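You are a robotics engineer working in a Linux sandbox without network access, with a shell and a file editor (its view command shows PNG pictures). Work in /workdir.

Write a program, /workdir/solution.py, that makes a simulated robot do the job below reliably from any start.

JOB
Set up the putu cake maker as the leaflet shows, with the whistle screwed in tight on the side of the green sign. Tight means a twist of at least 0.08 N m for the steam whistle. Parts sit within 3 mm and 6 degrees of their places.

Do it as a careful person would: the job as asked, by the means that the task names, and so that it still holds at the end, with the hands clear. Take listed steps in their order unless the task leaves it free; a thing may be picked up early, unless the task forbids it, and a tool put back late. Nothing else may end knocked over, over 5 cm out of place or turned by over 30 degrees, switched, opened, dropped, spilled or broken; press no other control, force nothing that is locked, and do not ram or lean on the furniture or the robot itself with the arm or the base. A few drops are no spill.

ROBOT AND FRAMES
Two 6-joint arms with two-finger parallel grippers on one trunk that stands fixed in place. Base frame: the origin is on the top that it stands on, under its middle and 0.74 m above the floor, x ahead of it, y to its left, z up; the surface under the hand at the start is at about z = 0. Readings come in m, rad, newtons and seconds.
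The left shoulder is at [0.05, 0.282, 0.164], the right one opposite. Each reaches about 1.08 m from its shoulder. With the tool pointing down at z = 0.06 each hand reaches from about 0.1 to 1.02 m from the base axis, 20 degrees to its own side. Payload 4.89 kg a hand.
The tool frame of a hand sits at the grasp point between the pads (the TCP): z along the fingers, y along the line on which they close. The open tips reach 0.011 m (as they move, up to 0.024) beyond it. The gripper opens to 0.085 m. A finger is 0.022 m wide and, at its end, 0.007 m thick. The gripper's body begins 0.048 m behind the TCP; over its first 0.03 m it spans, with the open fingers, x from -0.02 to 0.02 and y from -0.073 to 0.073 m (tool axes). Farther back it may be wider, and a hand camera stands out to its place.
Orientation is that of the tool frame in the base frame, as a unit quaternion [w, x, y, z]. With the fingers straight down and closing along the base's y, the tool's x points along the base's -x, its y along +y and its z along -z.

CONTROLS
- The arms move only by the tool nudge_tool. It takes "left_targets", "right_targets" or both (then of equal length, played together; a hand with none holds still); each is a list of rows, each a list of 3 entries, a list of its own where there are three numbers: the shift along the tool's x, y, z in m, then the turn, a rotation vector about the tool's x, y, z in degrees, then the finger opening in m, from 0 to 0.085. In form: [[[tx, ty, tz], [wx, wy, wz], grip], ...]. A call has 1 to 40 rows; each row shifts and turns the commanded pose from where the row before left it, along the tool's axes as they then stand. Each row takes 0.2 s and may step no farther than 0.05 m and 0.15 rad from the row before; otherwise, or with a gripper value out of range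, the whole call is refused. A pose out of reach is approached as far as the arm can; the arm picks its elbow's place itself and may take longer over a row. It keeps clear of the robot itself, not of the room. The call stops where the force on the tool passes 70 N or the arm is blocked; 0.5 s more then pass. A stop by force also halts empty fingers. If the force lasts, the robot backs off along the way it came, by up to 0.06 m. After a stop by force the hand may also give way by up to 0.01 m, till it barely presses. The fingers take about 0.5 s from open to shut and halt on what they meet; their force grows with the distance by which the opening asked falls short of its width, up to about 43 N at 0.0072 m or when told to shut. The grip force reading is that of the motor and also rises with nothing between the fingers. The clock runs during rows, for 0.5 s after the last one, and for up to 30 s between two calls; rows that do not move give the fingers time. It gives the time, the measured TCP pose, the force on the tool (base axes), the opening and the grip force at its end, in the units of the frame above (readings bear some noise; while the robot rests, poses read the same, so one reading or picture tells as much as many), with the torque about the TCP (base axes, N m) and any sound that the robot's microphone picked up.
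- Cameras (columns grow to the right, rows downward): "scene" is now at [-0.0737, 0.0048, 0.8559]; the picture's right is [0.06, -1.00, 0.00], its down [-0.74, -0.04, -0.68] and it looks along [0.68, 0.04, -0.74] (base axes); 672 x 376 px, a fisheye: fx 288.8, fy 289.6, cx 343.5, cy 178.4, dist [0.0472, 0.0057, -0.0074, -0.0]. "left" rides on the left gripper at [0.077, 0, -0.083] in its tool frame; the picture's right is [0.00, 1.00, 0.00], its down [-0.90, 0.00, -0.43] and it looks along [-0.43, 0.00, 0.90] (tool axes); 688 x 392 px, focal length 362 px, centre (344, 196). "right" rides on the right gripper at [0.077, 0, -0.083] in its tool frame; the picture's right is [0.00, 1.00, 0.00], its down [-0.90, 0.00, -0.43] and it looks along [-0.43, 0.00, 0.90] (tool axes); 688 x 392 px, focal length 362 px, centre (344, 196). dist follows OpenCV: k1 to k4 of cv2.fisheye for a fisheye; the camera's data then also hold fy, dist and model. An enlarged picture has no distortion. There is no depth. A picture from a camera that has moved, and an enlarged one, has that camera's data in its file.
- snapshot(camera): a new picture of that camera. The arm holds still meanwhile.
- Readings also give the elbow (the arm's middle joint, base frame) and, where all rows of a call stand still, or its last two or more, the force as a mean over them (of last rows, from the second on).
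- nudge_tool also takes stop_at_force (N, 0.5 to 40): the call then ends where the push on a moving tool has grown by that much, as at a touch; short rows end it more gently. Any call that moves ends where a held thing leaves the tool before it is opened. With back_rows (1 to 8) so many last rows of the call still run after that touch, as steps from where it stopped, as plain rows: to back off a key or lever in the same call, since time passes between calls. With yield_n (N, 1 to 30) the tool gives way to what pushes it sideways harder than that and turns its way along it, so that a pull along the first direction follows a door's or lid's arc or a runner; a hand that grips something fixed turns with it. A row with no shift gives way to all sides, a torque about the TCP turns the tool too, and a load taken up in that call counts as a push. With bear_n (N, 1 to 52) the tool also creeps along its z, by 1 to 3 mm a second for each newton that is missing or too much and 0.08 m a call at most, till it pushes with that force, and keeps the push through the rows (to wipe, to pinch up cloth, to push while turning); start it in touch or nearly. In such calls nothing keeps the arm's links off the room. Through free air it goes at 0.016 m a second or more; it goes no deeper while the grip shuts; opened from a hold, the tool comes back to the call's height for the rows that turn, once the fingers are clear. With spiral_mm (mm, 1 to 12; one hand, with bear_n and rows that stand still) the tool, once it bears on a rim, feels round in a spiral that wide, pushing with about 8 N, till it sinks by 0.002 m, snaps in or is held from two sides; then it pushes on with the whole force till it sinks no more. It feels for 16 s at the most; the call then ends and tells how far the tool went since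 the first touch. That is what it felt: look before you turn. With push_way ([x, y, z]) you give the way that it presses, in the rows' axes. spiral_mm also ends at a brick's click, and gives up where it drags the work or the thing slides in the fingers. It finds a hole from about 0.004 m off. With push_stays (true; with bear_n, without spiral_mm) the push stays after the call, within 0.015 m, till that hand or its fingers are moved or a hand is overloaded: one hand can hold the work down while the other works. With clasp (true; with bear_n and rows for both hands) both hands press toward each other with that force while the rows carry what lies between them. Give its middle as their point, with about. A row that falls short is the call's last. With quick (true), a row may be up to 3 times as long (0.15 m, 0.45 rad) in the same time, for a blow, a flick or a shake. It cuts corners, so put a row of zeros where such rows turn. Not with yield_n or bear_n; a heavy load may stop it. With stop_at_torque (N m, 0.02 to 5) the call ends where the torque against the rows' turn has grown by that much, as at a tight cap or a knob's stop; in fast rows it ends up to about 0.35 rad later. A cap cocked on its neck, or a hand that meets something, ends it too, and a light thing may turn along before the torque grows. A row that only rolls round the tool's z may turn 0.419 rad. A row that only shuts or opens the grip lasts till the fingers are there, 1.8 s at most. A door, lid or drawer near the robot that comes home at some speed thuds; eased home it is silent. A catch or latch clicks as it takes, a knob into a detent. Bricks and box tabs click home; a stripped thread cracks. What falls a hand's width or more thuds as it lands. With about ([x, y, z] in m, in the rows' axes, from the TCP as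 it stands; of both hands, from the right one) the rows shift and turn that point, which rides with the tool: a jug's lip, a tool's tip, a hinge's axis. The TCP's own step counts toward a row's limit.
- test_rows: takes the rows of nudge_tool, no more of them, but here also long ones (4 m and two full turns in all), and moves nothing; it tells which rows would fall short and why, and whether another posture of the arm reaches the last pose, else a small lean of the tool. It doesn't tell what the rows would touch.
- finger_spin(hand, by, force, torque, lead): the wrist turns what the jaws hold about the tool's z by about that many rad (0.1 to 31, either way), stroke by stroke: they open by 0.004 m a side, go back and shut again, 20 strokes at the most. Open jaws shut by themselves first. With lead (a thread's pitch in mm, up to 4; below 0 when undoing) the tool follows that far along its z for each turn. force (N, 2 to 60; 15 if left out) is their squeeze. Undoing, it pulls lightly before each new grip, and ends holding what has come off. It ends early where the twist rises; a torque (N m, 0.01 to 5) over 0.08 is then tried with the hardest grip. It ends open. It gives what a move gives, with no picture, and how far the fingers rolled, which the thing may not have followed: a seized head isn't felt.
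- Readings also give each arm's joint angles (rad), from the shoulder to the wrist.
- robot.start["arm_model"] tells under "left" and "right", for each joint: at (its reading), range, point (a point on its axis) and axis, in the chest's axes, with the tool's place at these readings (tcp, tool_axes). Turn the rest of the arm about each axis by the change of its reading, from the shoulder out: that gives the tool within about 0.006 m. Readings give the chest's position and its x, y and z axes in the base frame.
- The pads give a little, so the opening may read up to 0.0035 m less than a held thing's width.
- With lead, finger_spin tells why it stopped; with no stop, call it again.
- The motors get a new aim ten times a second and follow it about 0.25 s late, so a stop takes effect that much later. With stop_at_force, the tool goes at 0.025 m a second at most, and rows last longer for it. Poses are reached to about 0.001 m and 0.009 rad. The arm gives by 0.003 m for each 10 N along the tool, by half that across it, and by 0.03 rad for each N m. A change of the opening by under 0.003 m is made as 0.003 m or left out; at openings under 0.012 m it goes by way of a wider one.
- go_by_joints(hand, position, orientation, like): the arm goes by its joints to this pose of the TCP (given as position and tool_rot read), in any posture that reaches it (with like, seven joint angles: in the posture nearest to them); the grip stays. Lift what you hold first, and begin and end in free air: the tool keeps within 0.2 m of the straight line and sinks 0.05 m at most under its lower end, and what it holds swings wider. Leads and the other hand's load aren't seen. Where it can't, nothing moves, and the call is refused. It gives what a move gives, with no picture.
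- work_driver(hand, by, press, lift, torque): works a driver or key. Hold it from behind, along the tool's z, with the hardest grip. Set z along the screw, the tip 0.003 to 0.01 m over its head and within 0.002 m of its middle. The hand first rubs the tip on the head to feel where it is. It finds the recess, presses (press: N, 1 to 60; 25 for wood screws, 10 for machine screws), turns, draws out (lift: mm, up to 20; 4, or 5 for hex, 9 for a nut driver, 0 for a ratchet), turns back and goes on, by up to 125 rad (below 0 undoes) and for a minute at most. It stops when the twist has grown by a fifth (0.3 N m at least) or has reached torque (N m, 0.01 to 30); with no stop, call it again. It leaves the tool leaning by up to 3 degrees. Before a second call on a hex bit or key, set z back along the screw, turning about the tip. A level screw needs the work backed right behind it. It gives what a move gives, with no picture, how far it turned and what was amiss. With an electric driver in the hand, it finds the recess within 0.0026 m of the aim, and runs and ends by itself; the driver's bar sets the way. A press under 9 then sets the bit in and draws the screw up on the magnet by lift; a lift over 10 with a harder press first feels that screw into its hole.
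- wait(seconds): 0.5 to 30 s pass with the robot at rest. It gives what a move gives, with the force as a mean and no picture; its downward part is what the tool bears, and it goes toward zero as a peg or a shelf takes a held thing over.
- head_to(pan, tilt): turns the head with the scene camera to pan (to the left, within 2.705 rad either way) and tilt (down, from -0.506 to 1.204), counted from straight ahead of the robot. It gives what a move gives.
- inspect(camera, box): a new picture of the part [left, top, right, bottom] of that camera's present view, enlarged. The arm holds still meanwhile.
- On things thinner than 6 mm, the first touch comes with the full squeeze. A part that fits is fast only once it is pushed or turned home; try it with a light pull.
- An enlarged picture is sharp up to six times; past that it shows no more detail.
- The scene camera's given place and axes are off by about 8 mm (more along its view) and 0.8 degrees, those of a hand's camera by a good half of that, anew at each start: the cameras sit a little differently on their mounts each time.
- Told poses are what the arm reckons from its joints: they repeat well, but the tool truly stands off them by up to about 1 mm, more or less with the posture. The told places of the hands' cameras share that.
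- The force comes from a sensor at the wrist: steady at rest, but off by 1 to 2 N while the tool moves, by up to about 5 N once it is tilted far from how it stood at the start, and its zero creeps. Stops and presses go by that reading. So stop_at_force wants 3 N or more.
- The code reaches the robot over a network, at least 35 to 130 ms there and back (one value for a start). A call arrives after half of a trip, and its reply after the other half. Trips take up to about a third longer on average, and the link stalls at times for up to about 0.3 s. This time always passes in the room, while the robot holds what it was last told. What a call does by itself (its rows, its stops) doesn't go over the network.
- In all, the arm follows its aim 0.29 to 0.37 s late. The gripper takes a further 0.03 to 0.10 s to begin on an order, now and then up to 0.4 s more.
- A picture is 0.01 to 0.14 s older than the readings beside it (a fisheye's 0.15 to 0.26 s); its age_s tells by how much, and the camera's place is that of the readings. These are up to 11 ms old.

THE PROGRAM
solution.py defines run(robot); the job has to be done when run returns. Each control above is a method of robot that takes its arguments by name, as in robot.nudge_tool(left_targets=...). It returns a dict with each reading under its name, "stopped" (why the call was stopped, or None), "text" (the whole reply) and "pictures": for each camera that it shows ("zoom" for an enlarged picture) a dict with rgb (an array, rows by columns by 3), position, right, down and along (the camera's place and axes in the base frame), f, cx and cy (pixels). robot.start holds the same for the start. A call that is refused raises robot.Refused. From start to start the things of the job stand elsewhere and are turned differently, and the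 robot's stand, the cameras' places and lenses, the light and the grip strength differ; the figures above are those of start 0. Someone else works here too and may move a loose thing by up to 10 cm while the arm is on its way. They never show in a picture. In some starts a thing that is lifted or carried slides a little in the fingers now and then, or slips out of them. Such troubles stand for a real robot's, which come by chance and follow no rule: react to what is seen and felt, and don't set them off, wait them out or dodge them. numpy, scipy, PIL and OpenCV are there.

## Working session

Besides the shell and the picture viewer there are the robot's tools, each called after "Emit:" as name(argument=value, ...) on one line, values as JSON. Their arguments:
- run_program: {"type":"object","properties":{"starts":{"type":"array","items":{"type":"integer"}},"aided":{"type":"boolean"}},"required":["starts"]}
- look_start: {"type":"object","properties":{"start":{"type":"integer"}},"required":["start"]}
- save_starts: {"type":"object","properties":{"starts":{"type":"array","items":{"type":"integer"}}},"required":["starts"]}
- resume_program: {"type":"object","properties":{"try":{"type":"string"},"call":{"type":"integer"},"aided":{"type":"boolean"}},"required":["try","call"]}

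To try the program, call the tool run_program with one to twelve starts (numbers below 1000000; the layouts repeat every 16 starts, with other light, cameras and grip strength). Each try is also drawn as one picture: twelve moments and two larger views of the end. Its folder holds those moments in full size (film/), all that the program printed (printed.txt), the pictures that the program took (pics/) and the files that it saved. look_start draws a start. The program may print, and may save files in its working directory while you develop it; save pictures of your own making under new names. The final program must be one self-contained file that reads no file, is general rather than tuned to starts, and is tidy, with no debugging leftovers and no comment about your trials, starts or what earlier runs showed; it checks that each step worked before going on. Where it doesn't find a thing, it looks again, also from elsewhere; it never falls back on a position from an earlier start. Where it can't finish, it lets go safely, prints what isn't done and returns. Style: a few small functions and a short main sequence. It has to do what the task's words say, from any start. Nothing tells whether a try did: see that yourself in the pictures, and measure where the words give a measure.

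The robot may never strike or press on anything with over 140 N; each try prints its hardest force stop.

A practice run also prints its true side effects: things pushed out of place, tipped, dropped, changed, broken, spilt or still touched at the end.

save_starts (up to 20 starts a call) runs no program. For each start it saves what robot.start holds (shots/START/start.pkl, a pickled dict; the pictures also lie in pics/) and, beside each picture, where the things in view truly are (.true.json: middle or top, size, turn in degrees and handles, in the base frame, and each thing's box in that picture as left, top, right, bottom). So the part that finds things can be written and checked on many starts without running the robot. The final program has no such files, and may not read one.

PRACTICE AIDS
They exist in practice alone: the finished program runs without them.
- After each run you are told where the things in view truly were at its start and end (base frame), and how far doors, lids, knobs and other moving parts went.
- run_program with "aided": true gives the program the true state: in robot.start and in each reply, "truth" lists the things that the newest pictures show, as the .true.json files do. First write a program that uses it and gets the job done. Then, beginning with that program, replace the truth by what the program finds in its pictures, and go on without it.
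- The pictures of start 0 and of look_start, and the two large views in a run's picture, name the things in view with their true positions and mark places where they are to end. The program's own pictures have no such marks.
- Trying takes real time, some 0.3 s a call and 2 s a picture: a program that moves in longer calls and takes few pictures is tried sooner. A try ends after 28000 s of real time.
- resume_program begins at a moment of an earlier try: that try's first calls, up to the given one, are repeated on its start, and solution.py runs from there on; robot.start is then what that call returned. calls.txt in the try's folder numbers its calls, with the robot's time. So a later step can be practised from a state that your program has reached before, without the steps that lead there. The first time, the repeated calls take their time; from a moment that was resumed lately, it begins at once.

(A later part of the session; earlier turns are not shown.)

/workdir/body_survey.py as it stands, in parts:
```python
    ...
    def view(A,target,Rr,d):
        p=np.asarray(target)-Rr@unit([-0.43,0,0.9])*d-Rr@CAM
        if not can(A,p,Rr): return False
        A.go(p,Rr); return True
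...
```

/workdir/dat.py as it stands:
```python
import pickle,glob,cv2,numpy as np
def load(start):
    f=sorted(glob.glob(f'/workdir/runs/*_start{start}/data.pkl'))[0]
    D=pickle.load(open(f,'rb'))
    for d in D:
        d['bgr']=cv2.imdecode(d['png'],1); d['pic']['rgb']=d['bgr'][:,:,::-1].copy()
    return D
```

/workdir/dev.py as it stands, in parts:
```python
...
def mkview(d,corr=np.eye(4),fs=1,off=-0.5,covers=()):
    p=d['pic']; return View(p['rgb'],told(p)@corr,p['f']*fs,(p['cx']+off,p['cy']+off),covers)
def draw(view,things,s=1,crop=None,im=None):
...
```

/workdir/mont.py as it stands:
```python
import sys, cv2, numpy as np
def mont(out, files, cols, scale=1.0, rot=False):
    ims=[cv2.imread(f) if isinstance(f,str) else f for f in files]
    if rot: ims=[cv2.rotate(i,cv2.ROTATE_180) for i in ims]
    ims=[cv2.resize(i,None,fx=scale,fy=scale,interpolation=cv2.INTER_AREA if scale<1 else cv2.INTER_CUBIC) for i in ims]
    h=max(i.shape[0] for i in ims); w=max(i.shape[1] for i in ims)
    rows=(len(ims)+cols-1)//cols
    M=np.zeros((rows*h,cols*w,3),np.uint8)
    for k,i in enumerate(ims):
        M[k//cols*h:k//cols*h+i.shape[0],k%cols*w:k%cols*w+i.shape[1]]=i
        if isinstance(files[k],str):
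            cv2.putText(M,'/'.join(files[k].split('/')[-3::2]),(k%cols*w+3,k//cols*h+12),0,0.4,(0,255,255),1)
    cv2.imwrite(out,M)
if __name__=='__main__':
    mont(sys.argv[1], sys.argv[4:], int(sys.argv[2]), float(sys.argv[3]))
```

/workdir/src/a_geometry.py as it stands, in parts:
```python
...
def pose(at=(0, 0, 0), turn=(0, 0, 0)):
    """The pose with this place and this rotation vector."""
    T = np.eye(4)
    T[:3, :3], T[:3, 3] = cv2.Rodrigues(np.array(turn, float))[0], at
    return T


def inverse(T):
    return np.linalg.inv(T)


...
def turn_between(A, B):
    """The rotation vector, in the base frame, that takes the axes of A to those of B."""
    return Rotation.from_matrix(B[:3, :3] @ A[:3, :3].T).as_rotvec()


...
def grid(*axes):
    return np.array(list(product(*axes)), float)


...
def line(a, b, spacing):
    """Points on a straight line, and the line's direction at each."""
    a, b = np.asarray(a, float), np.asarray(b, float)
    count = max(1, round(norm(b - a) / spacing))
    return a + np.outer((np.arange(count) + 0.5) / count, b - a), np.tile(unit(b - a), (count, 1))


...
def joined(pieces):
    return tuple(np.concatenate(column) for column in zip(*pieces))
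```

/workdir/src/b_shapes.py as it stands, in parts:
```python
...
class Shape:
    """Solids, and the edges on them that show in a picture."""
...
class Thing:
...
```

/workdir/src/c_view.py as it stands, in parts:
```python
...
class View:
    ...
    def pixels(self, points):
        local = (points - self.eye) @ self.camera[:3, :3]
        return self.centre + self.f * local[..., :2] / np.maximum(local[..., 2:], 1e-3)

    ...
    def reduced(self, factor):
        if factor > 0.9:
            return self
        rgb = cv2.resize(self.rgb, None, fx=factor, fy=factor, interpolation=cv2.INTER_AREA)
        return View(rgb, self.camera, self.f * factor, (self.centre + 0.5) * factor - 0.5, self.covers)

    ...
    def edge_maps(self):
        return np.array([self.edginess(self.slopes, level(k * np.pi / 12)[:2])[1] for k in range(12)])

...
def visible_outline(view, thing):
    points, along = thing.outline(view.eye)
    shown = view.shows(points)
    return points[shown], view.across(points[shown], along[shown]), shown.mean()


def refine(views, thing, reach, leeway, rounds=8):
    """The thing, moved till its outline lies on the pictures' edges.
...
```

Emit:
run_program(starts=[0,1,2,3,4,5,6,13,14,15], aided=true)

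```text
start 0: the program ran to its end; ended at 23 s after 25 calls; force stops 0; side effects: none; picture: runs/013_start0/film.png
truly, at the start (base frame, m): putu boiler middle [0.212, -0.15, 0.05], turned -81.0 degrees; boiler lid middle [0.533, -0.195, 0.028], turned 169.0 degrees; steam nozzle middle [0.225, 0.22, 0.032], turned 123.0 degrees; brass strainer middle [0.171, 0.08, 0.02], turned 179.0 degrees; putu bamboo mould middle [0.217, -0.458, 0.042], turned 60.0 degrees; steam nozzle middle [0.31, 0.075, 0.034], turned -90.0 degrees; brass strainer middle [0.441, 0.01, 0.023], turned 136.0 degrees; putu bamboo mould middle [0.338, -0.379, 0.042], turned 151.0 degrees; steam nozzle middle [0.381, 0.116, 0.032], turned -113.0 degrees; brass strainer middle [0.448, 0.142, 0.023], turned -84.0 degrees; putu bamboo mould middle [0.327, -0.495, 0.042], turned 39.0 degrees; steam nozzle middle [0.359, 0.232, 0.032], turned -22.0 degrees; brass strainer middle [0.457, 0.247, 0.023], turned -89.0 degrees; putu bamboo mould middle [0.498, -0.402, 0.042], turned -146.0 degrees; steam whistle middle [0.31, -0.44, 0.049], turned -90.0 degrees; putu cake maker leaflet middle [0.635, 0.11, 0.133], turned -90.0 degrees
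truly, at the end (base frame, m): putu boiler middle [0.212, -0.15, 0.05], turned -81.0 degrees; boiler lid middle [0.533, -0.195, 0.028], turned 169.0 degrees; steam nozzle middle [0.225, 0.22, 0.032], turned 123.0 degrees; brass strainer middle [0.171, 0.08, 0.02], turned 179.0 degrees; steam nozzle middle [0.31, 0.075, 0.034], turned -90.0 degrees; brass strainer middle [0.441, 0.01, 0.023], turned 136.0 degrees; putu bamboo mould middle [0.338, -0.379, 0.042], turned 151.0 degrees; steam nozzle middle [0.381, 0.116, 0.032], turned -113.0 degrees; brass strainer middle [0.448, 0.142, 0.023], turned -84.0 degrees; putu bamboo mould middle [0.327, -0.495, 0.042], turned 39.0 degrees; steam nozzle middle [0.359, 0.232, 0.032], turned -22.0 degrees; brass strainer middle [0.457, 0.247, 0.023], turned -89.0 degrees; putu bamboo mould middle [0.498, -0.402, 0.042], turned -146.0 degrees; steam whistle middle [0.31, -0.44, 0.049], turned -90.0 degrees

start 1: the program ran to its end; ended at 23 s after 25 calls; force stops 0; side effects: none; picture: runs/013_start1/film.png
truly, at the start (base frame, m): putu boiler middle [0.275, -0.23, 0.05], turned -90.0 degrees; boiler lid middle [0.43, -0.23, 0.03], turned -90.0 degrees; steam nozzle middle [0.249, 0.126, 0.032], turned 145.0 degrees; brass strainer middle [0.173, -0.016, 0.023], turned -180.0 degrees; steam nozzle middle [0.296, 0.011, 0.032], turned -142.0 degrees; brass strainer middle [0.348, 0.151, 0.023], turned -174.0 degrees; steam nozzle middle [0.372, -0.025, 0.034], turned -90.0 degrees; brass strainer middle [0.319, 0.089, 0.023], turned -47.0 degrees; putu bamboo mould middle [0.375, -0.416, 0.042], turned -117.0 degrees; steam nozzle middle [0.442, 0.02, 0.027], turned -65.0 degrees; brass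 strainer middle [0.427, 0.146, 0.023], turned 121.0 degrees; putu bamboo mould middle [0.472, -0.519, 0.042], turned -167.0 degrees; putu cake maker leaflet middle [0.627, -0.018, 0.133], turned -89.0 degrees; blue work board middle [0.335, -0.23, 0.014], turned -90.0 degrees
truly, at the end (base frame, m): putu boiler middle [0.275, -0.23, 0.05], turned -90.0 degrees; boiler lid middle [0.43, -0.23, 0.03], turned -90.0 degrees; steam nozzle middle [0.249, 0.126, 0.032], turned 145.0 degrees; brass strainer middle [0.173, -0.016, 0.023], turned -180.0 degrees; steam nozzle middle [0.296, 0.011, 0.032], turned -142.0 degrees; brass strainer middle [0.348, 0.151, 0.023], turned -174.0 degrees; putu bamboo mould middle [0.363, -0.529, 0.042], turned -19.0 degrees; steam nozzle middle [0.372, -0.025, 0.034], turned -90.0 degrees; brass strainer middle [0.319, 0.089, 0.023], turned -47.0 degrees; putu bamboo mould middle [0.375, -0.416, 0.042], turned -117.0 degrees; steam nozzle middle [0.442, 0.02, 0.027], turned -65.0 degrees; brass strainer middle [0.427, 0.146, 0.023], turned 121.0 degrees; putu bamboo mould middle [0.472, -0.519, 0.042], turned -167.0 degrees

start 2: the program ran to its end; ended at 23 s after 25 calls; force stops 0; side effects: none; picture: runs/013_start2/film.png
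truly, at the start (base frame, m): putu boiler middle [0.249, -0.168, 0.05], turned 108.0 degrees; boiler lid middle [0.43, -0.105, 0.03], turned -91.0 degrees; steam nozzle middle [0.175, 0.117, 0.032], turned -117.0 degrees; brass strainer middle [0.232, 0.268, 0.023], turned 9.0 degrees; putu bamboo mould middle [0.204, -0.388, 0.042], turned 12.0 degrees; steam nozzle middle [0.299, 0.102, 0.034], turned -91.0 degrees; brass strainer middle [0.301, 0.187, 0.023], turned -91.0 degrees; putu bamboo mould middle [0.428, -0.412, 0.042], turned -84.0 degrees; steam nozzle middle [0.463, 0.232, 0.032], turned 71.0 degrees; brass strainer middle [0.366, 0.138, 0.023], turned -124.0 degrees; putu bamboo mould middle [0.548, -0.348, 0.018], turned 91.0 degrees; steam nozzle middle [0.336, 0.255, 0.032], turned -167.0 degrees; brass strainer middle [0.495, 0.087, 0.023], turned 142.0 degrees; putu bamboo mould middle [0.348, -0.442, 0.042], turned 32.0 degrees; steam whistle middle [0.29, -0.412, 0.049], turned -91.0 degrees; putu cake maker leaflet middle [0.635, 0.16, 0.133], turned -90.0 degrees
truly, at the end (base frame, m): putu boiler middle [0.249, -0.168, 0.05], turned 108.0 degrees; boiler lid middle [0.43, -0.105, 0.03], turned -91.0 degrees; steam nozzle middle [0.175, 0.117, 0.032], turned -117.0 degrees; brass strainer middle [0.232, 0.268, 0.023], turned 9.0 degrees; steam nozzle middle [0.299, 0.102, 0.034], turned -91.0 degrees; brass strainer middle [0.301, 0.187, 0.023], turned -91.0 degrees; putu bamboo mould middle [0.428, -0.412, 0.042], turned -84.0 degrees; steam nozzle middle [0.463, 0.232, 0.032], turned 71.0 degrees; brass strainer middle [0.366, 0.138, 0.023], turned -124.0 degrees; putu bamboo mould middle [0.548, -0.348, 0.018], turned 91.0 degrees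; steam nozzle middle [0.336, 0.255, 0.032], turned -167.0 degrees; brass strainer middle [0.495, 0.087, 0.023], turned 142.0 degrees; putu bamboo mould middle [0.348, -0.442, 0.042], turned 32.0 degrees; putu cake maker leaflet middle [0.635, 0.16, 0.133], turned -90.0 degrees; noodle crank middle [0.606, -0.987, 0.104], turned to 0.0 degrees (shut 0.0, open 360.0)
truly, parts that move: noodle crank turns from 0 (shut) to 360 (open) degrees: 0 at the start, 0 to 0 on the way, 0 at the end

start 3: the program ran to its end; ended at 21 s after 25 calls; force stops 0; side effects: none; picture: runs/013_start3/film.png
truly, at the start (base frame, m): putu boiler middle [0.274, -0.146, 0.05], turned -92.0 degrees; boiler lid middle [0.435, -0.195, 0.03], turned -100.0 degrees; steam nozzle middle [0.177, 0.12, 0.032], turned 82.0 degrees; brass strainer middle [0.193, 0.225, 0.023], turned 148.0 degrees; steam nozzle middle [0.456, 0.013, 0.032], turned -72.0 degrees; brass strainer middle [0.303, 0.144, 0.023], turned -92.0 degrees; steam nozzle middle [0.38, 0.102, 0.027], turned 110.0 degrees; brass strainer middle [0.438, 0.227, 0.023], turned -10.0 degrees; putu bamboo mould middle [0.342, -0.406, 0.042], turned 102.0 degrees; steam nozzle middle [0.365, 0.168, 0.032], turned -173.0 degrees; brass strainer middle [0.353, 0.234, 0.023], turned 121.0 degrees; putu bamboo mould middle [0.457, -0.423, 0.042], turned 28.0 degrees
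truly, at the end (base frame, m): putu boiler middle [0.274, -0.146, 0.05], turned -92.0 degrees; boiler lid middle [0.435, -0.195, 0.03], turned -100.0 degrees; steam nozzle middle [0.177, 0.12, 0.032], turned 82.0 degrees; brass strainer middle [0.193, 0.225, 0.023], turned 148.0 degrees; steam nozzle middle [0.456, 0.013, 0.032], turned -72.0 degrees; brass strainer middle [0.303, 0.144, 0.023], turned -92.0 degrees; putu bamboo mould middle [0.331, -0.543, 0.042], turned -141.0 degrees; steam nozzle middle [0.38, 0.102, 0.027], turned 110.0 degrees; brass strainer middle [0.438, 0.227, 0.023], turned -10.0 degrees; putu bamboo mould middle [0.342, -0.406, 0.042], turned 102.0 degrees; steam nozzle middle [0.365, 0.168, 0.032], turned -173.0 degrees; brass strainer middle [0.353, 0.234, 0.023], turned 121.0 degrees; putu bamboo mould middle [0.457, -0.423, 0.042], turned 28.0 degrees

start 4: the program ran to its end; ended at 22 s after 25 calls; force stops 0; side effects: none; picture: runs/013_start4/film.png
truly, at the start (base frame, m): putu boiler middle [0.165, -0.199, 0.049], turned 5.0 degrees; boiler lid middle [0.437, -0.151, 0.03], turned -89.0 degrees; steam nozzle middle [0.17, 0.071, 0.032], turned -43.0 degrees; brass strainer middle [0.229, 0.191, 0.023], turned 37.0 degrees; putu bamboo mould middle [0.23, -0.411, 0.042], turned -4.0 degrees; steam nozzle middle [0.329, 0.227, 0.032], turned -147.0 degrees; brass strainer middle [0.371, 0.09, 0.023], turned 141.0 degrees; putu bamboo mould middle [0.356, -0.443, 0.042], turned -91.0 degrees; steam nozzle middle [0.33, -0.03, 0.032], turned -7.0 degrees; brass strainer middle [0.36, 0.159, 0.023], turned 15.0 degrees; putu bamboo mould middle [0.343, -0.355, 0.042], turned 27.0 degrees;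 steam nozzle middle [0.496, 0.057, 0.027], turned 48.0 degrees; brass strainer middle [0.46, 0.196, 0.023], turned 119.0 degrees; putu bamboo mould middle [0.32, -0.516, 0.042], turned -72.0 degrees; steam whistle middle [0.307, -0.463, 0.049], turned -89.0 degrees; blue work board middle [0.342, -0.152, 0.014], turned -89.0 degrees
truly, at the end (base frame, m): putu boiler middle [0.165, -0.199, 0.049], turned 5.0 degrees; boiler lid middle [0.437, -0.151, 0.03], turned -89.0 degrees; steam nozzle middle [0.17, 0.071, 0.032], turned -43.0 degrees; brass strainer middle [0.229, 0.191, 0.023], turned 37.0 degrees; steam nozzle middle [0.329, 0.227, 0.032], turned -147.0 degrees; brass strainer middle [0.371, 0.09, 0.023], turned 141.0 degrees; putu bamboo mould middle [0.356, -0.443, 0.042], turned -91.0 degrees; steam nozzle middle [0.33, -0.03, 0.032], turned -7.0 degrees; brass strainer middle [0.36, 0.159, 0.023], turned 15.0 degrees; putu bamboo mould middle [0.343, -0.355, 0.042], turned 27.0 degrees; steam nozzle middle [0.496, 0.057, 0.027], turned 48.0 degrees; brass strainer middle [0.46, 0.196, 0.023], turned 119.0 degrees; putu bamboo mould middle [0.32, -0.516, 0.042], turned -72.0 degrees; steam whistle middle [0.307, -0.463, 0.049], turned -89.0 degrees

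start 5: the program ran to its end; ended at 22 s after 25 calls; force stops 0; side effects: none; picture: runs/013_start5/film.png
truly, at the start (base frame, m): putu boiler middle [0.241, -0.15, 0.05], turned -104.0 degrees; boiler lid middle [0.43, -0.13, 0.03], turned -90.0 degrees; steam nozzle middle [0.22, 0.075, 0.034], turned -90.0 degrees; brass strainer middle [0.187, 0.172, 0.023], turned 151.0 degrees; steam nozzle middle [0.441, 0.234, 0.032], turned 88.0 degrees; brass strainer middle [0.296, 0.16, 0.023], turned -90.0 degrees; putu bamboo mould middle [0.282, -0.39, 0.042], turned 147.0 degrees; steam nozzle middle [0.415, 0.05, 0.033], turned 97.0 degrees; brass strainer middle [0.346, 0.227, 0.023], turned 98.0 degrees; putu bamboo mould middle [0.327, -0.484, 0.042], turned 83.0 degrees; steam nozzle middle [0.494, 0.054, 0.032], turned 54.0 degrees; brass strainer middle [0.364, 0.143, 0.023], turned -112.0 degrees; putu bamboo mould middle [0.466, -0.383, 0.042], turned 75.0 degrees; steam whistle middle [0.295, -0.44, 0.049], turned -90.0 degrees; putu cake maker leaflet middle [0.635, 0.11, 0.133], turned -90.0 degrees
truly, at the end (base frame, m): putu boiler middle [0.241, -0.15, 0.05], turned -104.0 degrees; boiler lid middle [0.43, -0.13, 0.03], turned -90.0 degrees; steam nozzle middle [0.22, 0.075, 0.034], turned -90.0 degrees; brass strainer middle [0.187, 0.172, 0.023], turned 151.0 degrees; steam nozzle middle [0.441, 0.234, 0.032], turned 88.0 degrees; brass strainer middle [0.296, 0.16, 0.023], turned -90.0 degrees; steam nozzle middle [0.415, 0.05, 0.033], turned 97.0 degrees; brass strainer middle [0.346, 0.227, 0.023], turned 98.0 degrees; putu bamboo mould middle [0.327, -0.484, 0.042], turned 83.0 degrees; steam nozzle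 middle [0.494, 0.054, 0.032], turned 54.0 degrees; brass strainer middle [0.364, 0.143, 0.023], turned -112.0 degrees; putu bamboo mould middle [0.466, -0.383, 0.042], turned 75.0 degrees

start 6: the program ran to its end; ended at 24 s after 25 calls; force stops 0; side effects: none; picture: runs/013_start6/film.png
truly, at the start (base frame, m): putu boiler middle [0.276, -0.178, 0.05], turned -90.0 degrees; boiler lid middle [0.517, -0.3, 0.029], turned -172.0 degrees; steam nozzle middle [0.176, 0.036, 0.032], turned 127.0 degrees; brass strainer middle [0.19, 0.178, 0.023], turned -35.0 degrees; steam nozzle middle [0.418, -0.154, 0.032], turned -148.0 degrees; brass strainer middle [0.334, 0.205, 0.023], turned 53.0 degrees; putu bamboo mould middle [0.332, -0.386, 0.042], turned 12.0 degrees; steam nozzle middle [0.31, 0.093, 0.032], turned 104.0 degrees; brass strainer middle [0.467, 0.183, 0.023], turned 158.0 degrees; steam nozzle middle [0.469, -0.072, 0.032], turned 45.0 degrees; brass strainer middle [0.417, 0.096, 0.023], turned 119.0 degrees; putu bamboo mould middle [0.408, -0.428, 0.042], turned 43.0 degrees; steam whistle middle [0.296, -0.488, 0.049], turned -90.0 degrees; putu cake maker leaflet middle [0.632, 0.018, 0.133], turned -90.0 degrees; blue work board middle [0.336, -0.178, 0.014], turned -90.0 degrees
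truly, at the end (base frame, m): putu boiler middle [0.276, -0.178, 0.05], turned -90.0 degrees; boiler lid middle [0.517, -0.3, 0.029], turned -172.0 degrees; steam nozzle middle [0.176, 0.036, 0.032], turned 127.0 degrees; brass strainer middle [0.19, 0.178, 0.023], turned -35.0 degrees; steam nozzle middle [0.418, -0.154, 0.032], turned -148.0 degrees; brass strainer middle [0.334, 0.205, 0.023], turned 53.0 degrees; putu bamboo mould middle [0.332, -0.386, 0.042], turned 12.0 degrees; steam nozzle middle [0.31, 0.093, 0.032], turned 104.0 degrees; brass strainer middle [0.467, 0.183, 0.023], turned 158.0 degrees; steam nozzle middle [0.469, -0.072, 0.032], turned 45.0 degrees; brass strainer middle [0.417, 0.096, 0.023], turned 119.0 degrees; putu bamboo mould middle [0.408, -0.428, 0.042], turned 43.0 degrees

start 13: the program ran to its end; ended at 23 s after 25 calls; force stops 0; side effects: none; picture: runs/013_start13/film.png
truly, at the start (base frame, m): putu boiler middle [0.226, -0.059, 0.05], turned -121.0 degrees; boiler lid middle [0.43, -0.03, 0.03], turned -90.0 degrees; steam nozzle middle [0.22, 0.175, 0.034], turned -90.0 degrees; putu bamboo mould middle [0.216, -0.303, 0.042], turned -128.0 degrees; steam nozzle middle [0.297, 0.356, 0.032], turned -91.0 degrees; brass strainer middle [0.49, 0.267, 0.023], turned -15.0 degrees; putu bamboo mould middle [0.298, -0.424, 0.042], turned 147.0 degrees; steam nozzle middle [0.487, 0.334, 0.032], turned -75.0 degrees; brass strainer middle [0.375, 0.231, 0.023], turned -176.0 degrees; putu bamboo mould middle [0.393, -0.347, 0.042], turned 132.0 degrees; steam nozzle middle [0.324, 0.132, 0.027], turned -120.0 degrees; brass strainer middle [0.493, 0.185, 0.023], turned 7.0 degrees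; putu bamboo mould middle [0.546, -0.404, 0.019], turned -97.0 degrees; steam whistle middle [0.295, -0.34, 0.049], turned -90.0 degrees; blue work board middle [0.335, -0.03, 0.014], turned -90.0 degrees; putu cake maker leaflet middle [0.629, 0.178, 0.133], turned -89.0 degrees
truly, at the end (base frame, m): putu boiler middle [0.226, -0.059, 0.05], turned -121.0 degrees; boiler lid middle [0.43, -0.03, 0.03], turned -90.0 degrees; steam nozzle middle [0.22, 0.175, 0.034], turned -90.0 degrees; putu bamboo mould middle [0.216, -0.303, 0.042], turned -128.0 degrees; steam nozzle middle [0.297, 0.356, 0.032], turned -91.0 degrees; brass strainer middle [0.49, 0.267, 0.023], turned -15.0 degrees; putu bamboo mould middle [0.298, -0.424, 0.042], turned 147.0 degrees; steam nozzle middle [0.487, 0.334, 0.032], turned -75.0 degrees; brass strainer middle [0.375, 0.231, 0.023], turned -176.0 degrees; putu bamboo mould middle [0.393, -0.347, 0.042], turned 132.0 degrees; steam nozzle middle [0.324, 0.132, 0.027], turned -120.0 degrees; brass strainer middle [0.493, 0.185, 0.023], turned 7.0 degrees; putu bamboo mould middle [0.546, -0.404, 0.019], turned -97.0 degrees; noodle crank middle [0.606, -0.937, 0.104], turned to 0.0 degrees (shut 0.0, open 360.0); putu cake maker leaflet middle [0.629, 0.178, 0.133], turned -89.0 degrees
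truly, parts that move: noodle crank turns from 0 (shut) to 360 (open) degrees: 0 at the start, 0 to 0 on the way, 0 at the end

start 14: the program ran to its end; ended at 24 s after 25 calls; force stops 0; side effects: none; picture: runs/013_start14/film.png
truly, at the start (base frame, m): putu boiler middle [0.129, -0.192, 0.047], turned -5.0 degrees; boiler lid middle [0.428, -0.037, 0.03], turned -91.0 degrees; steam nozzle middle [0.26, 0.327, 0.032], turned 89.0 degrees; putu bamboo mould middle [0.205, -0.308, 0.042], turned -136.0 degrees; steam nozzle middle [0.296, 0.169, 0.034], turned -91.0 degrees; brass strainer middle [0.377, 0.31, 0.023], turned -31.0 degrees; putu bamboo mould middle [0.305, -0.444, 0.042], turned -138.0 degrees; steam nozzle middle [0.385, 0.129, 0.029], turned -167.0 degrees; brass strainer middle [0.303, 0.242, 0.023], turned -23.0 degrees; putu bamboo mould middle [0.341, -0.321, 0.042], turned -127.0 degrees; steam nozzle middle [0.492, 0.179, 0.027], turned 50.0 degrees; brass strainer middle [0.482, 0.256, 0.023], turned 97.0 degrees; putu bamboo mould middle [0.428, -0.29, 0.042], turned -163.0 degrees; steam whistle middle [0.29, -0.346, 0.049], turned -91.0 degrees; blue work board middle [0.333, -0.036, 0.014], turned -91.0 degrees; putu cake maker leaflet middle [0.625, 0.215, 0.133], turned -90.0 degrees
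truly, at the end (base frame, m): putu boiler middle [0.129, -0.192, 0.047], turned -5.0 degrees; boiler lid middle [0.428, -0.037, 0.03], turned -91.0 degrees; steam nozzle middle [0.26, 0.327, 0.032], turned 89.0 degrees; brass strainer middle [0.159, 0.288, 0.02], turned -14.0 degrees; putu bamboo mould middle [0.205, -0.308, 0.042], turned -136.0 degrees; steam nozzle middle [0.296, 0.169, 0.034], turned -91.0 degrees; brass strainer middle [0.377, 0.31, 0.023], turned -31.0 degrees; putu bamboo mould middle [0.305, -0.444, 0.042], turned -138.0 degrees; steam nozzle middle [0.385, 0.129, 0.029], turned -167.0 degrees; brass strainer middle [0.303, 0.242, 0.023], turned -23.0 degrees; putu bamboo mould middle [0.341, -0.321, 0.042], turned -127.0 degrees; steam nozzle middle [0.492, 0.179, 0.027], turned 50.0 degrees; brass strainer middle [0.482, 0.256, 0.023], turned 97.0 degrees; putu bamboo mould middle [0.428, -0.29, 0.042], turned -163.0 degrees; putu cake maker leaflet middle [0.625, 0.215, 0.133], turned -90.0 degrees; noodle crank middle [0.606, -0.937, 0.104], turned to 0.0 degrees (shut 0.0, open 360.0)
truly, parts that move: noodle crank turns from 0 (shut) to 360 (open) degrees: 0 at the start, 0 to 0 on the way, 0 at the end

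start 15: the program ran to its end; ended at 25 s after 25 calls; force stops 0; side effects: none; picture: runs/013_start15/film.png
truly, at the start (base frame, m): putu boiler middle [0.198, -0.19, 0.05], turned 140.0 degrees; boiler lid middle [0.532, -0.191, 0.028], turned -171.0 degrees; steam nozzle middle [0.23, 0.274, 0.032], turned -144.0 degrees; brass strainer middle [0.155, 0.239, 0.019], turned 64.0 degrees; putu bamboo mould middle [0.191, -0.39, 0.042], turned 118.0 degrees; steam nozzle middle [0.341, 0.277, 0.032], turned -163.0 degrees; brass strainer middle [0.494, 0.01, 0.023], turned -148.0 degrees; putu bamboo mould middle [0.411, -0.33, 0.042], turned 156.0 degrees; steam nozzle middle [0.385, 0.172, 0.027], turned 180.0 degrees; brass strainer middle [0.47, 0.163, 0.023], turned -49.0 degrees; putu bamboo mould middle [0.351, -0.448, 0.042], turned -21.0 degrees; steam nozzle middle [0.488, 0.288, 0.032], turned 32.0 degrees; brass strainer middle [0.485, 0.093, 0.023], turned 173.0 degrees; putu bamboo mould middle [0.492, -0.374, 0.042], turned -51.0 degrees; steam whistle middle [0.295, -0.39, 0.049], turned -90.0 degrees; putu cake maker leaflet middle [0.635, 0.16, 0.133], turned -90.0 degrees
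truly, at the end (base frame, m): putu boiler middle [0.198, -0.19, 0.05], turned 140.0 degrees; boiler lid middle [0.532, -0.191, 0.028], turned -171.0 degrees; steam nozzle middle [0.23, 0.274, 0.032], turned -144.0 degrees; brass strainer middle [0.155, 0.239, 0.019], turned 64.0 degrees; steam nozzle middle [0.341, 0.277, 0.032], turned -163.0 degrees; brass strainer middle [0.494, 0.01, 0.023], turned -148.0 degrees; putu bamboo mould middle [0.411, -0.33, 0.042], turned 156.0 degrees; steam nozzle middle [0.385, 0.172, 0.027], turned 180.0 degrees; brass strainer middle [0.47, 0.163, 0.023], turned -49.0 degrees; putu bamboo mould middle [0.351, -0.448, 0.042], turned -21.0 degrees; steam nozzle middle [0.488, 0.288, 0.032], turned 32.0 degrees; brass strainer middle [0.485, 0.093, 0.023], turned 173.0 degrees; putu bamboo mould middle [0.492, -0.374, 0.042], turned -51.0 degrees; putu cake maker leaflet middle [0.635, 0.16, 0.133], turned -90.0 degrees; noodle crank middle [0.606, -0.987, 0.104], turned to 0.0 degrees (shut 0.0, open 360.0)
truly, parts that move: noodle crank turns from 0 (shut) to 360 (open) degrees: 0 at the start, 0 to 0 on the way, 0 at the end
```

```bash
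cd /workdir
cat > t1.py <<'E'
from dev import *
import pickle
def fload(s):
    D=pickle.load(open(f'runs/013_start{s}/fing.pkl','rb'))
    for d in D: d['bgr']=cv2.imdecode(d['png'],1); d['pic']['rgb']=d['bgr'][:,:,::-1].copy()
    return D
if __name__=='__main__':
    ims=[]
    for s,k in ((0,1),(0,3),(3,5),(6,5),(14,1),(13,4)):
        d=fload(s)[k]; ims.append(d['bgr']); print({k:v for k,v in d['pic'].items() if k!='rgb'},d['w'])
    mont('v/a.png',ims,2)
E
python3 t1.py; cp t1.py fdat.py
```

```text
{'position': array([0.3231, 0.5004, 0.3335]), 'right': array([-2.2e-03,  1.0e+00,  4.0e-04]), 'down': array([0.9029, 0.0018, 0.43  ]), 'along': array([ 0.43  ,  0.0014, -0.9029]), 'f': 642.0, 'cx': 344.0, 'cy': 44.5, 'age_s': 0.025} 0.0451
{'position': array([0.3231, 0.5004, 0.3334]), 'right': array([-2.2e-03,  1.0e+00,  4.0e-04]), 'down': array([0.9029, 0.0018, 0.43  ]), 'along': array([ 0.43  ,  0.0014, -0.9029]), 'f': 825.1, 'cx': 341.7, 'cy': -54.7, 'age_s': 0.044} 0.0152
{'position': array([ 0.3231, -0.6197,  0.334 ]), 'right': array([0.0024, 1.    , 0.002 ]), 'down': array([ 0.9025, -0.003 ,  0.4307]), 'along': array([ 4.307e-01,  8.000e-04, -9.025e-01]), 'f': 642.0, 'cx': 344.0, 'cy': 44.5, 'age_s': 0.043} 0.0452
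{'position': array([ 0.3228, -0.6202,  0.3325]), 'right': array([0.0031, 1.    , 0.0025]), 'down': array([ 0.9022, -0.0039,  0.4314]), 'along': array([ 4.314e-01,  9.000e-04, -9.022e-01]), 'f': 642.0, 'cx': 344.0, 'cy': 44.5, 'age_s': 0.112} 0.0451
{'position': array([0.3227, 0.5003, 0.3333]), 'right': array([ 0.0017,  1.    , -0.0031]), 'down': array([ 9.033e-01, -2.000e-04,  4.290e-01]), 'along': array([ 0.429 , -0.0035, -0.9033]), 'f': 642.0, 'cx': 344.0, 'cy': 44.5, 'age_s': 0.03} 0.0451
{'position': array([ 0.3227, -0.6202,  0.3329]), 'right': array([-8.0e-04,  1.0e+00,  1.2e-03]), 'down': array([9.027e-01, 2.000e-04, 4.302e-01]), 'along': array([ 0.4302,  0.0014, -0.9027]), 'f': 642.0, 'cx': 344.0, 'cy': 44.5, 'age_s': 0.038} 0.0699
```

View /workdir/v/a.png

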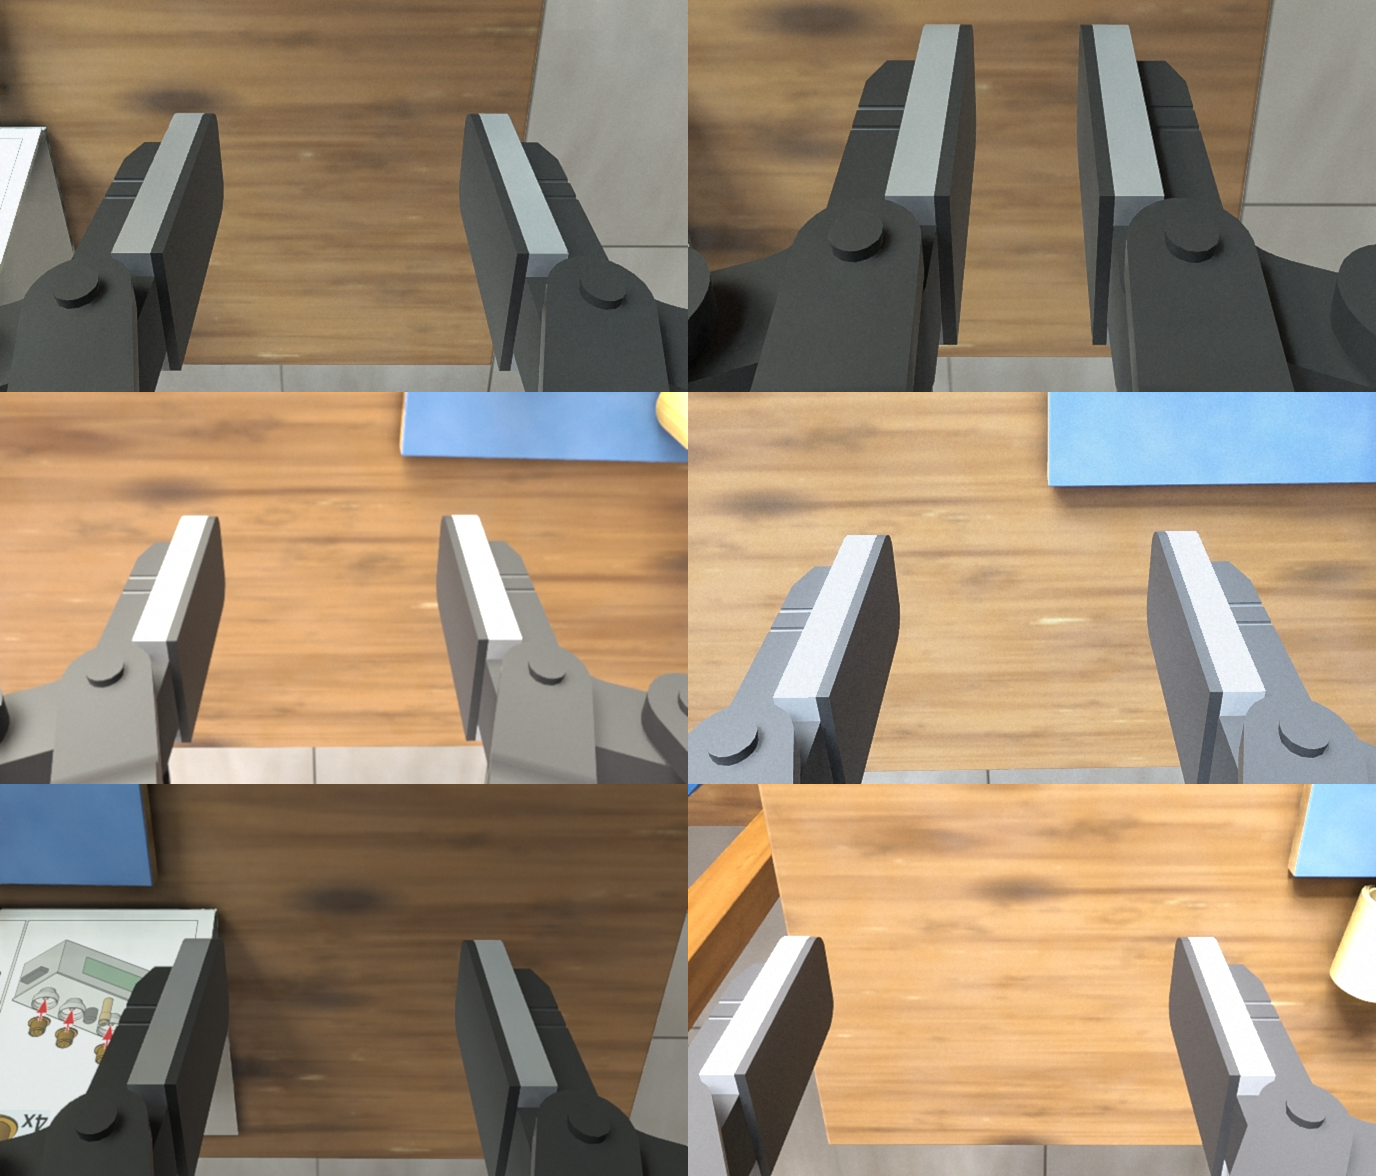

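```bash
cd /workdir; cat > t_pad.py <<'E'
from fdat import *
import sys
def tip(w): return (np.sqrt(57.5**2-(w/MM/2-5.5)**2)-33)*MM
# (start xyz, end xyz) in mm, y outward from the pad face, z from the tip
E0=np.array([[[11,6.7,-36],[11,6.7,-6]],[[11,1.5,-36],[11,1.5,-6]],[[10,2,-2.3],[10,6,-2.3]],[[11,0.5,-37.3],[11,6,-37.3]],
 [[-11,0,-36],[-11,0,-6]],[[-7,0,0],[7,0,0]],[[-9,0,-37.3],[9,0,-37.3]],[[-2,1.5,-37.3],[9,1.5,-37.3]],[[11,0,-36],[11,0,-6]]],float)
def padedges(w,E):
    return [line(*[(e*MM+[0,w/2,tip(w)])*[1,s,1] for e in ab],0.7*MM) for s in (-1,1) for ab in E]
def padshape(w,E):
    sh=Shape('pads',[Box((0,-40,-10),(1,40,20))],padedges(w,E)); sh.outline=lambda eye,sh=sh: joined(sh.edges); return sh
def toolview(d,C=np.eye(4)):
    v=mkview(d); v.camera=MOUNT0@C; v.eye=v.camera[:3,3]; return v
def fits(view,thing,shifts):
    points,across,_=visible_outline(view,thing)
    k=np.round(np.arctan2(across[:,1],across[:,0])/np.pi*12).astype(int)%12
    at=np.clip(view.pixels(points+shifts[:,None]),0,view.size-1).round().astype(int)
    return view.edge_maps[k,at[...,1],at[...,0]].mean(1)
def coarse(v,w,E):
    sh=padshape(w,E); t=Thing(sh,np.eye(4)); small=v.reduced(0.3)
    O=grid(np.arange(-13,13,.7),np.arange(-13,13,.7),np.arange(-20,20,2))*MM@v.camera[:3,:3].T
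    sc=np.concatenate([fits(small,t,o) for o in np.array_split(O,20)])
    return max((refine([v],Thing(sh,pose(O[i])),0.0006,[.007]*3+[.01]*3,10) for i in np.argsort(-sc)[:8]),key=lambda t:t.score)
if __name__=='__main__':
    b0=pickle.load(open('ba0.pkl','rb')); ims=[]
    for s,k in ((0,1),(0,3),(3,5),(6,5),(14,1),(13,4)):
        d=fload(s)[k]; v=toolview(d); f=coarse(v,d['w'],E0)
        C=inverse(MOUNT0)@inverse(f.pose)@MOUNT0; print(s,f.score,np.round(C[:3,3]*1e3,1),np.round(turn_between(np.eye(4),C)/DEG,2), np.round(b0[s,d['side']][0][:3,3]*1e3,1),np.round(turn_between(np.eye(4),b0[s,d['side']][0])/DEG,2))
        ims.append(draw(v,[f]))
    mont('v/a.png',ims,2)
E
time python3 t_pad.py
```

```text
0 0.8694464932447493 [0.5 3.9 7.8] [ 0.05 -0.04 -0.09] [0.6 4.5 7.6] [ 0.18 -0.09 -0.06]
0 0.8435320533325958 [0.6 3.8 8.5] [-0.1  -0.05 -0.05] [0.6 4.5 7.6] [ 0.18 -0.09 -0.06]
3 0.9040597614716053 [ 1.6 -0.6 -6.4] [-0.29  0.51  0.04] [ 1.6 -0.4 -8. ] [-0.36  0.53  1.06]
6 0.8974599481364941 [ 1.6  0.3 13.4] [0.31 0.19 0.65] [ 1.5  1.2 13.2] [0.43 0.2  0.66]
14 0.8273118763998254 [-0.5 -3.9  2.5] [ 0.28  0.27 -0.41] [-0.5 -2.9  2.5] [ 0.46  0.31 -0.42]
13 0.8517607345142598 [ 6.3 -3.  -7.9] [-0.14  0.01 -0.13] [ 6.2 -2.2 -7.7] [-0.03 -0.02 -0.1 ]
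real	0m9.105s
user	0m8.154s
sys	0m1.102s
```

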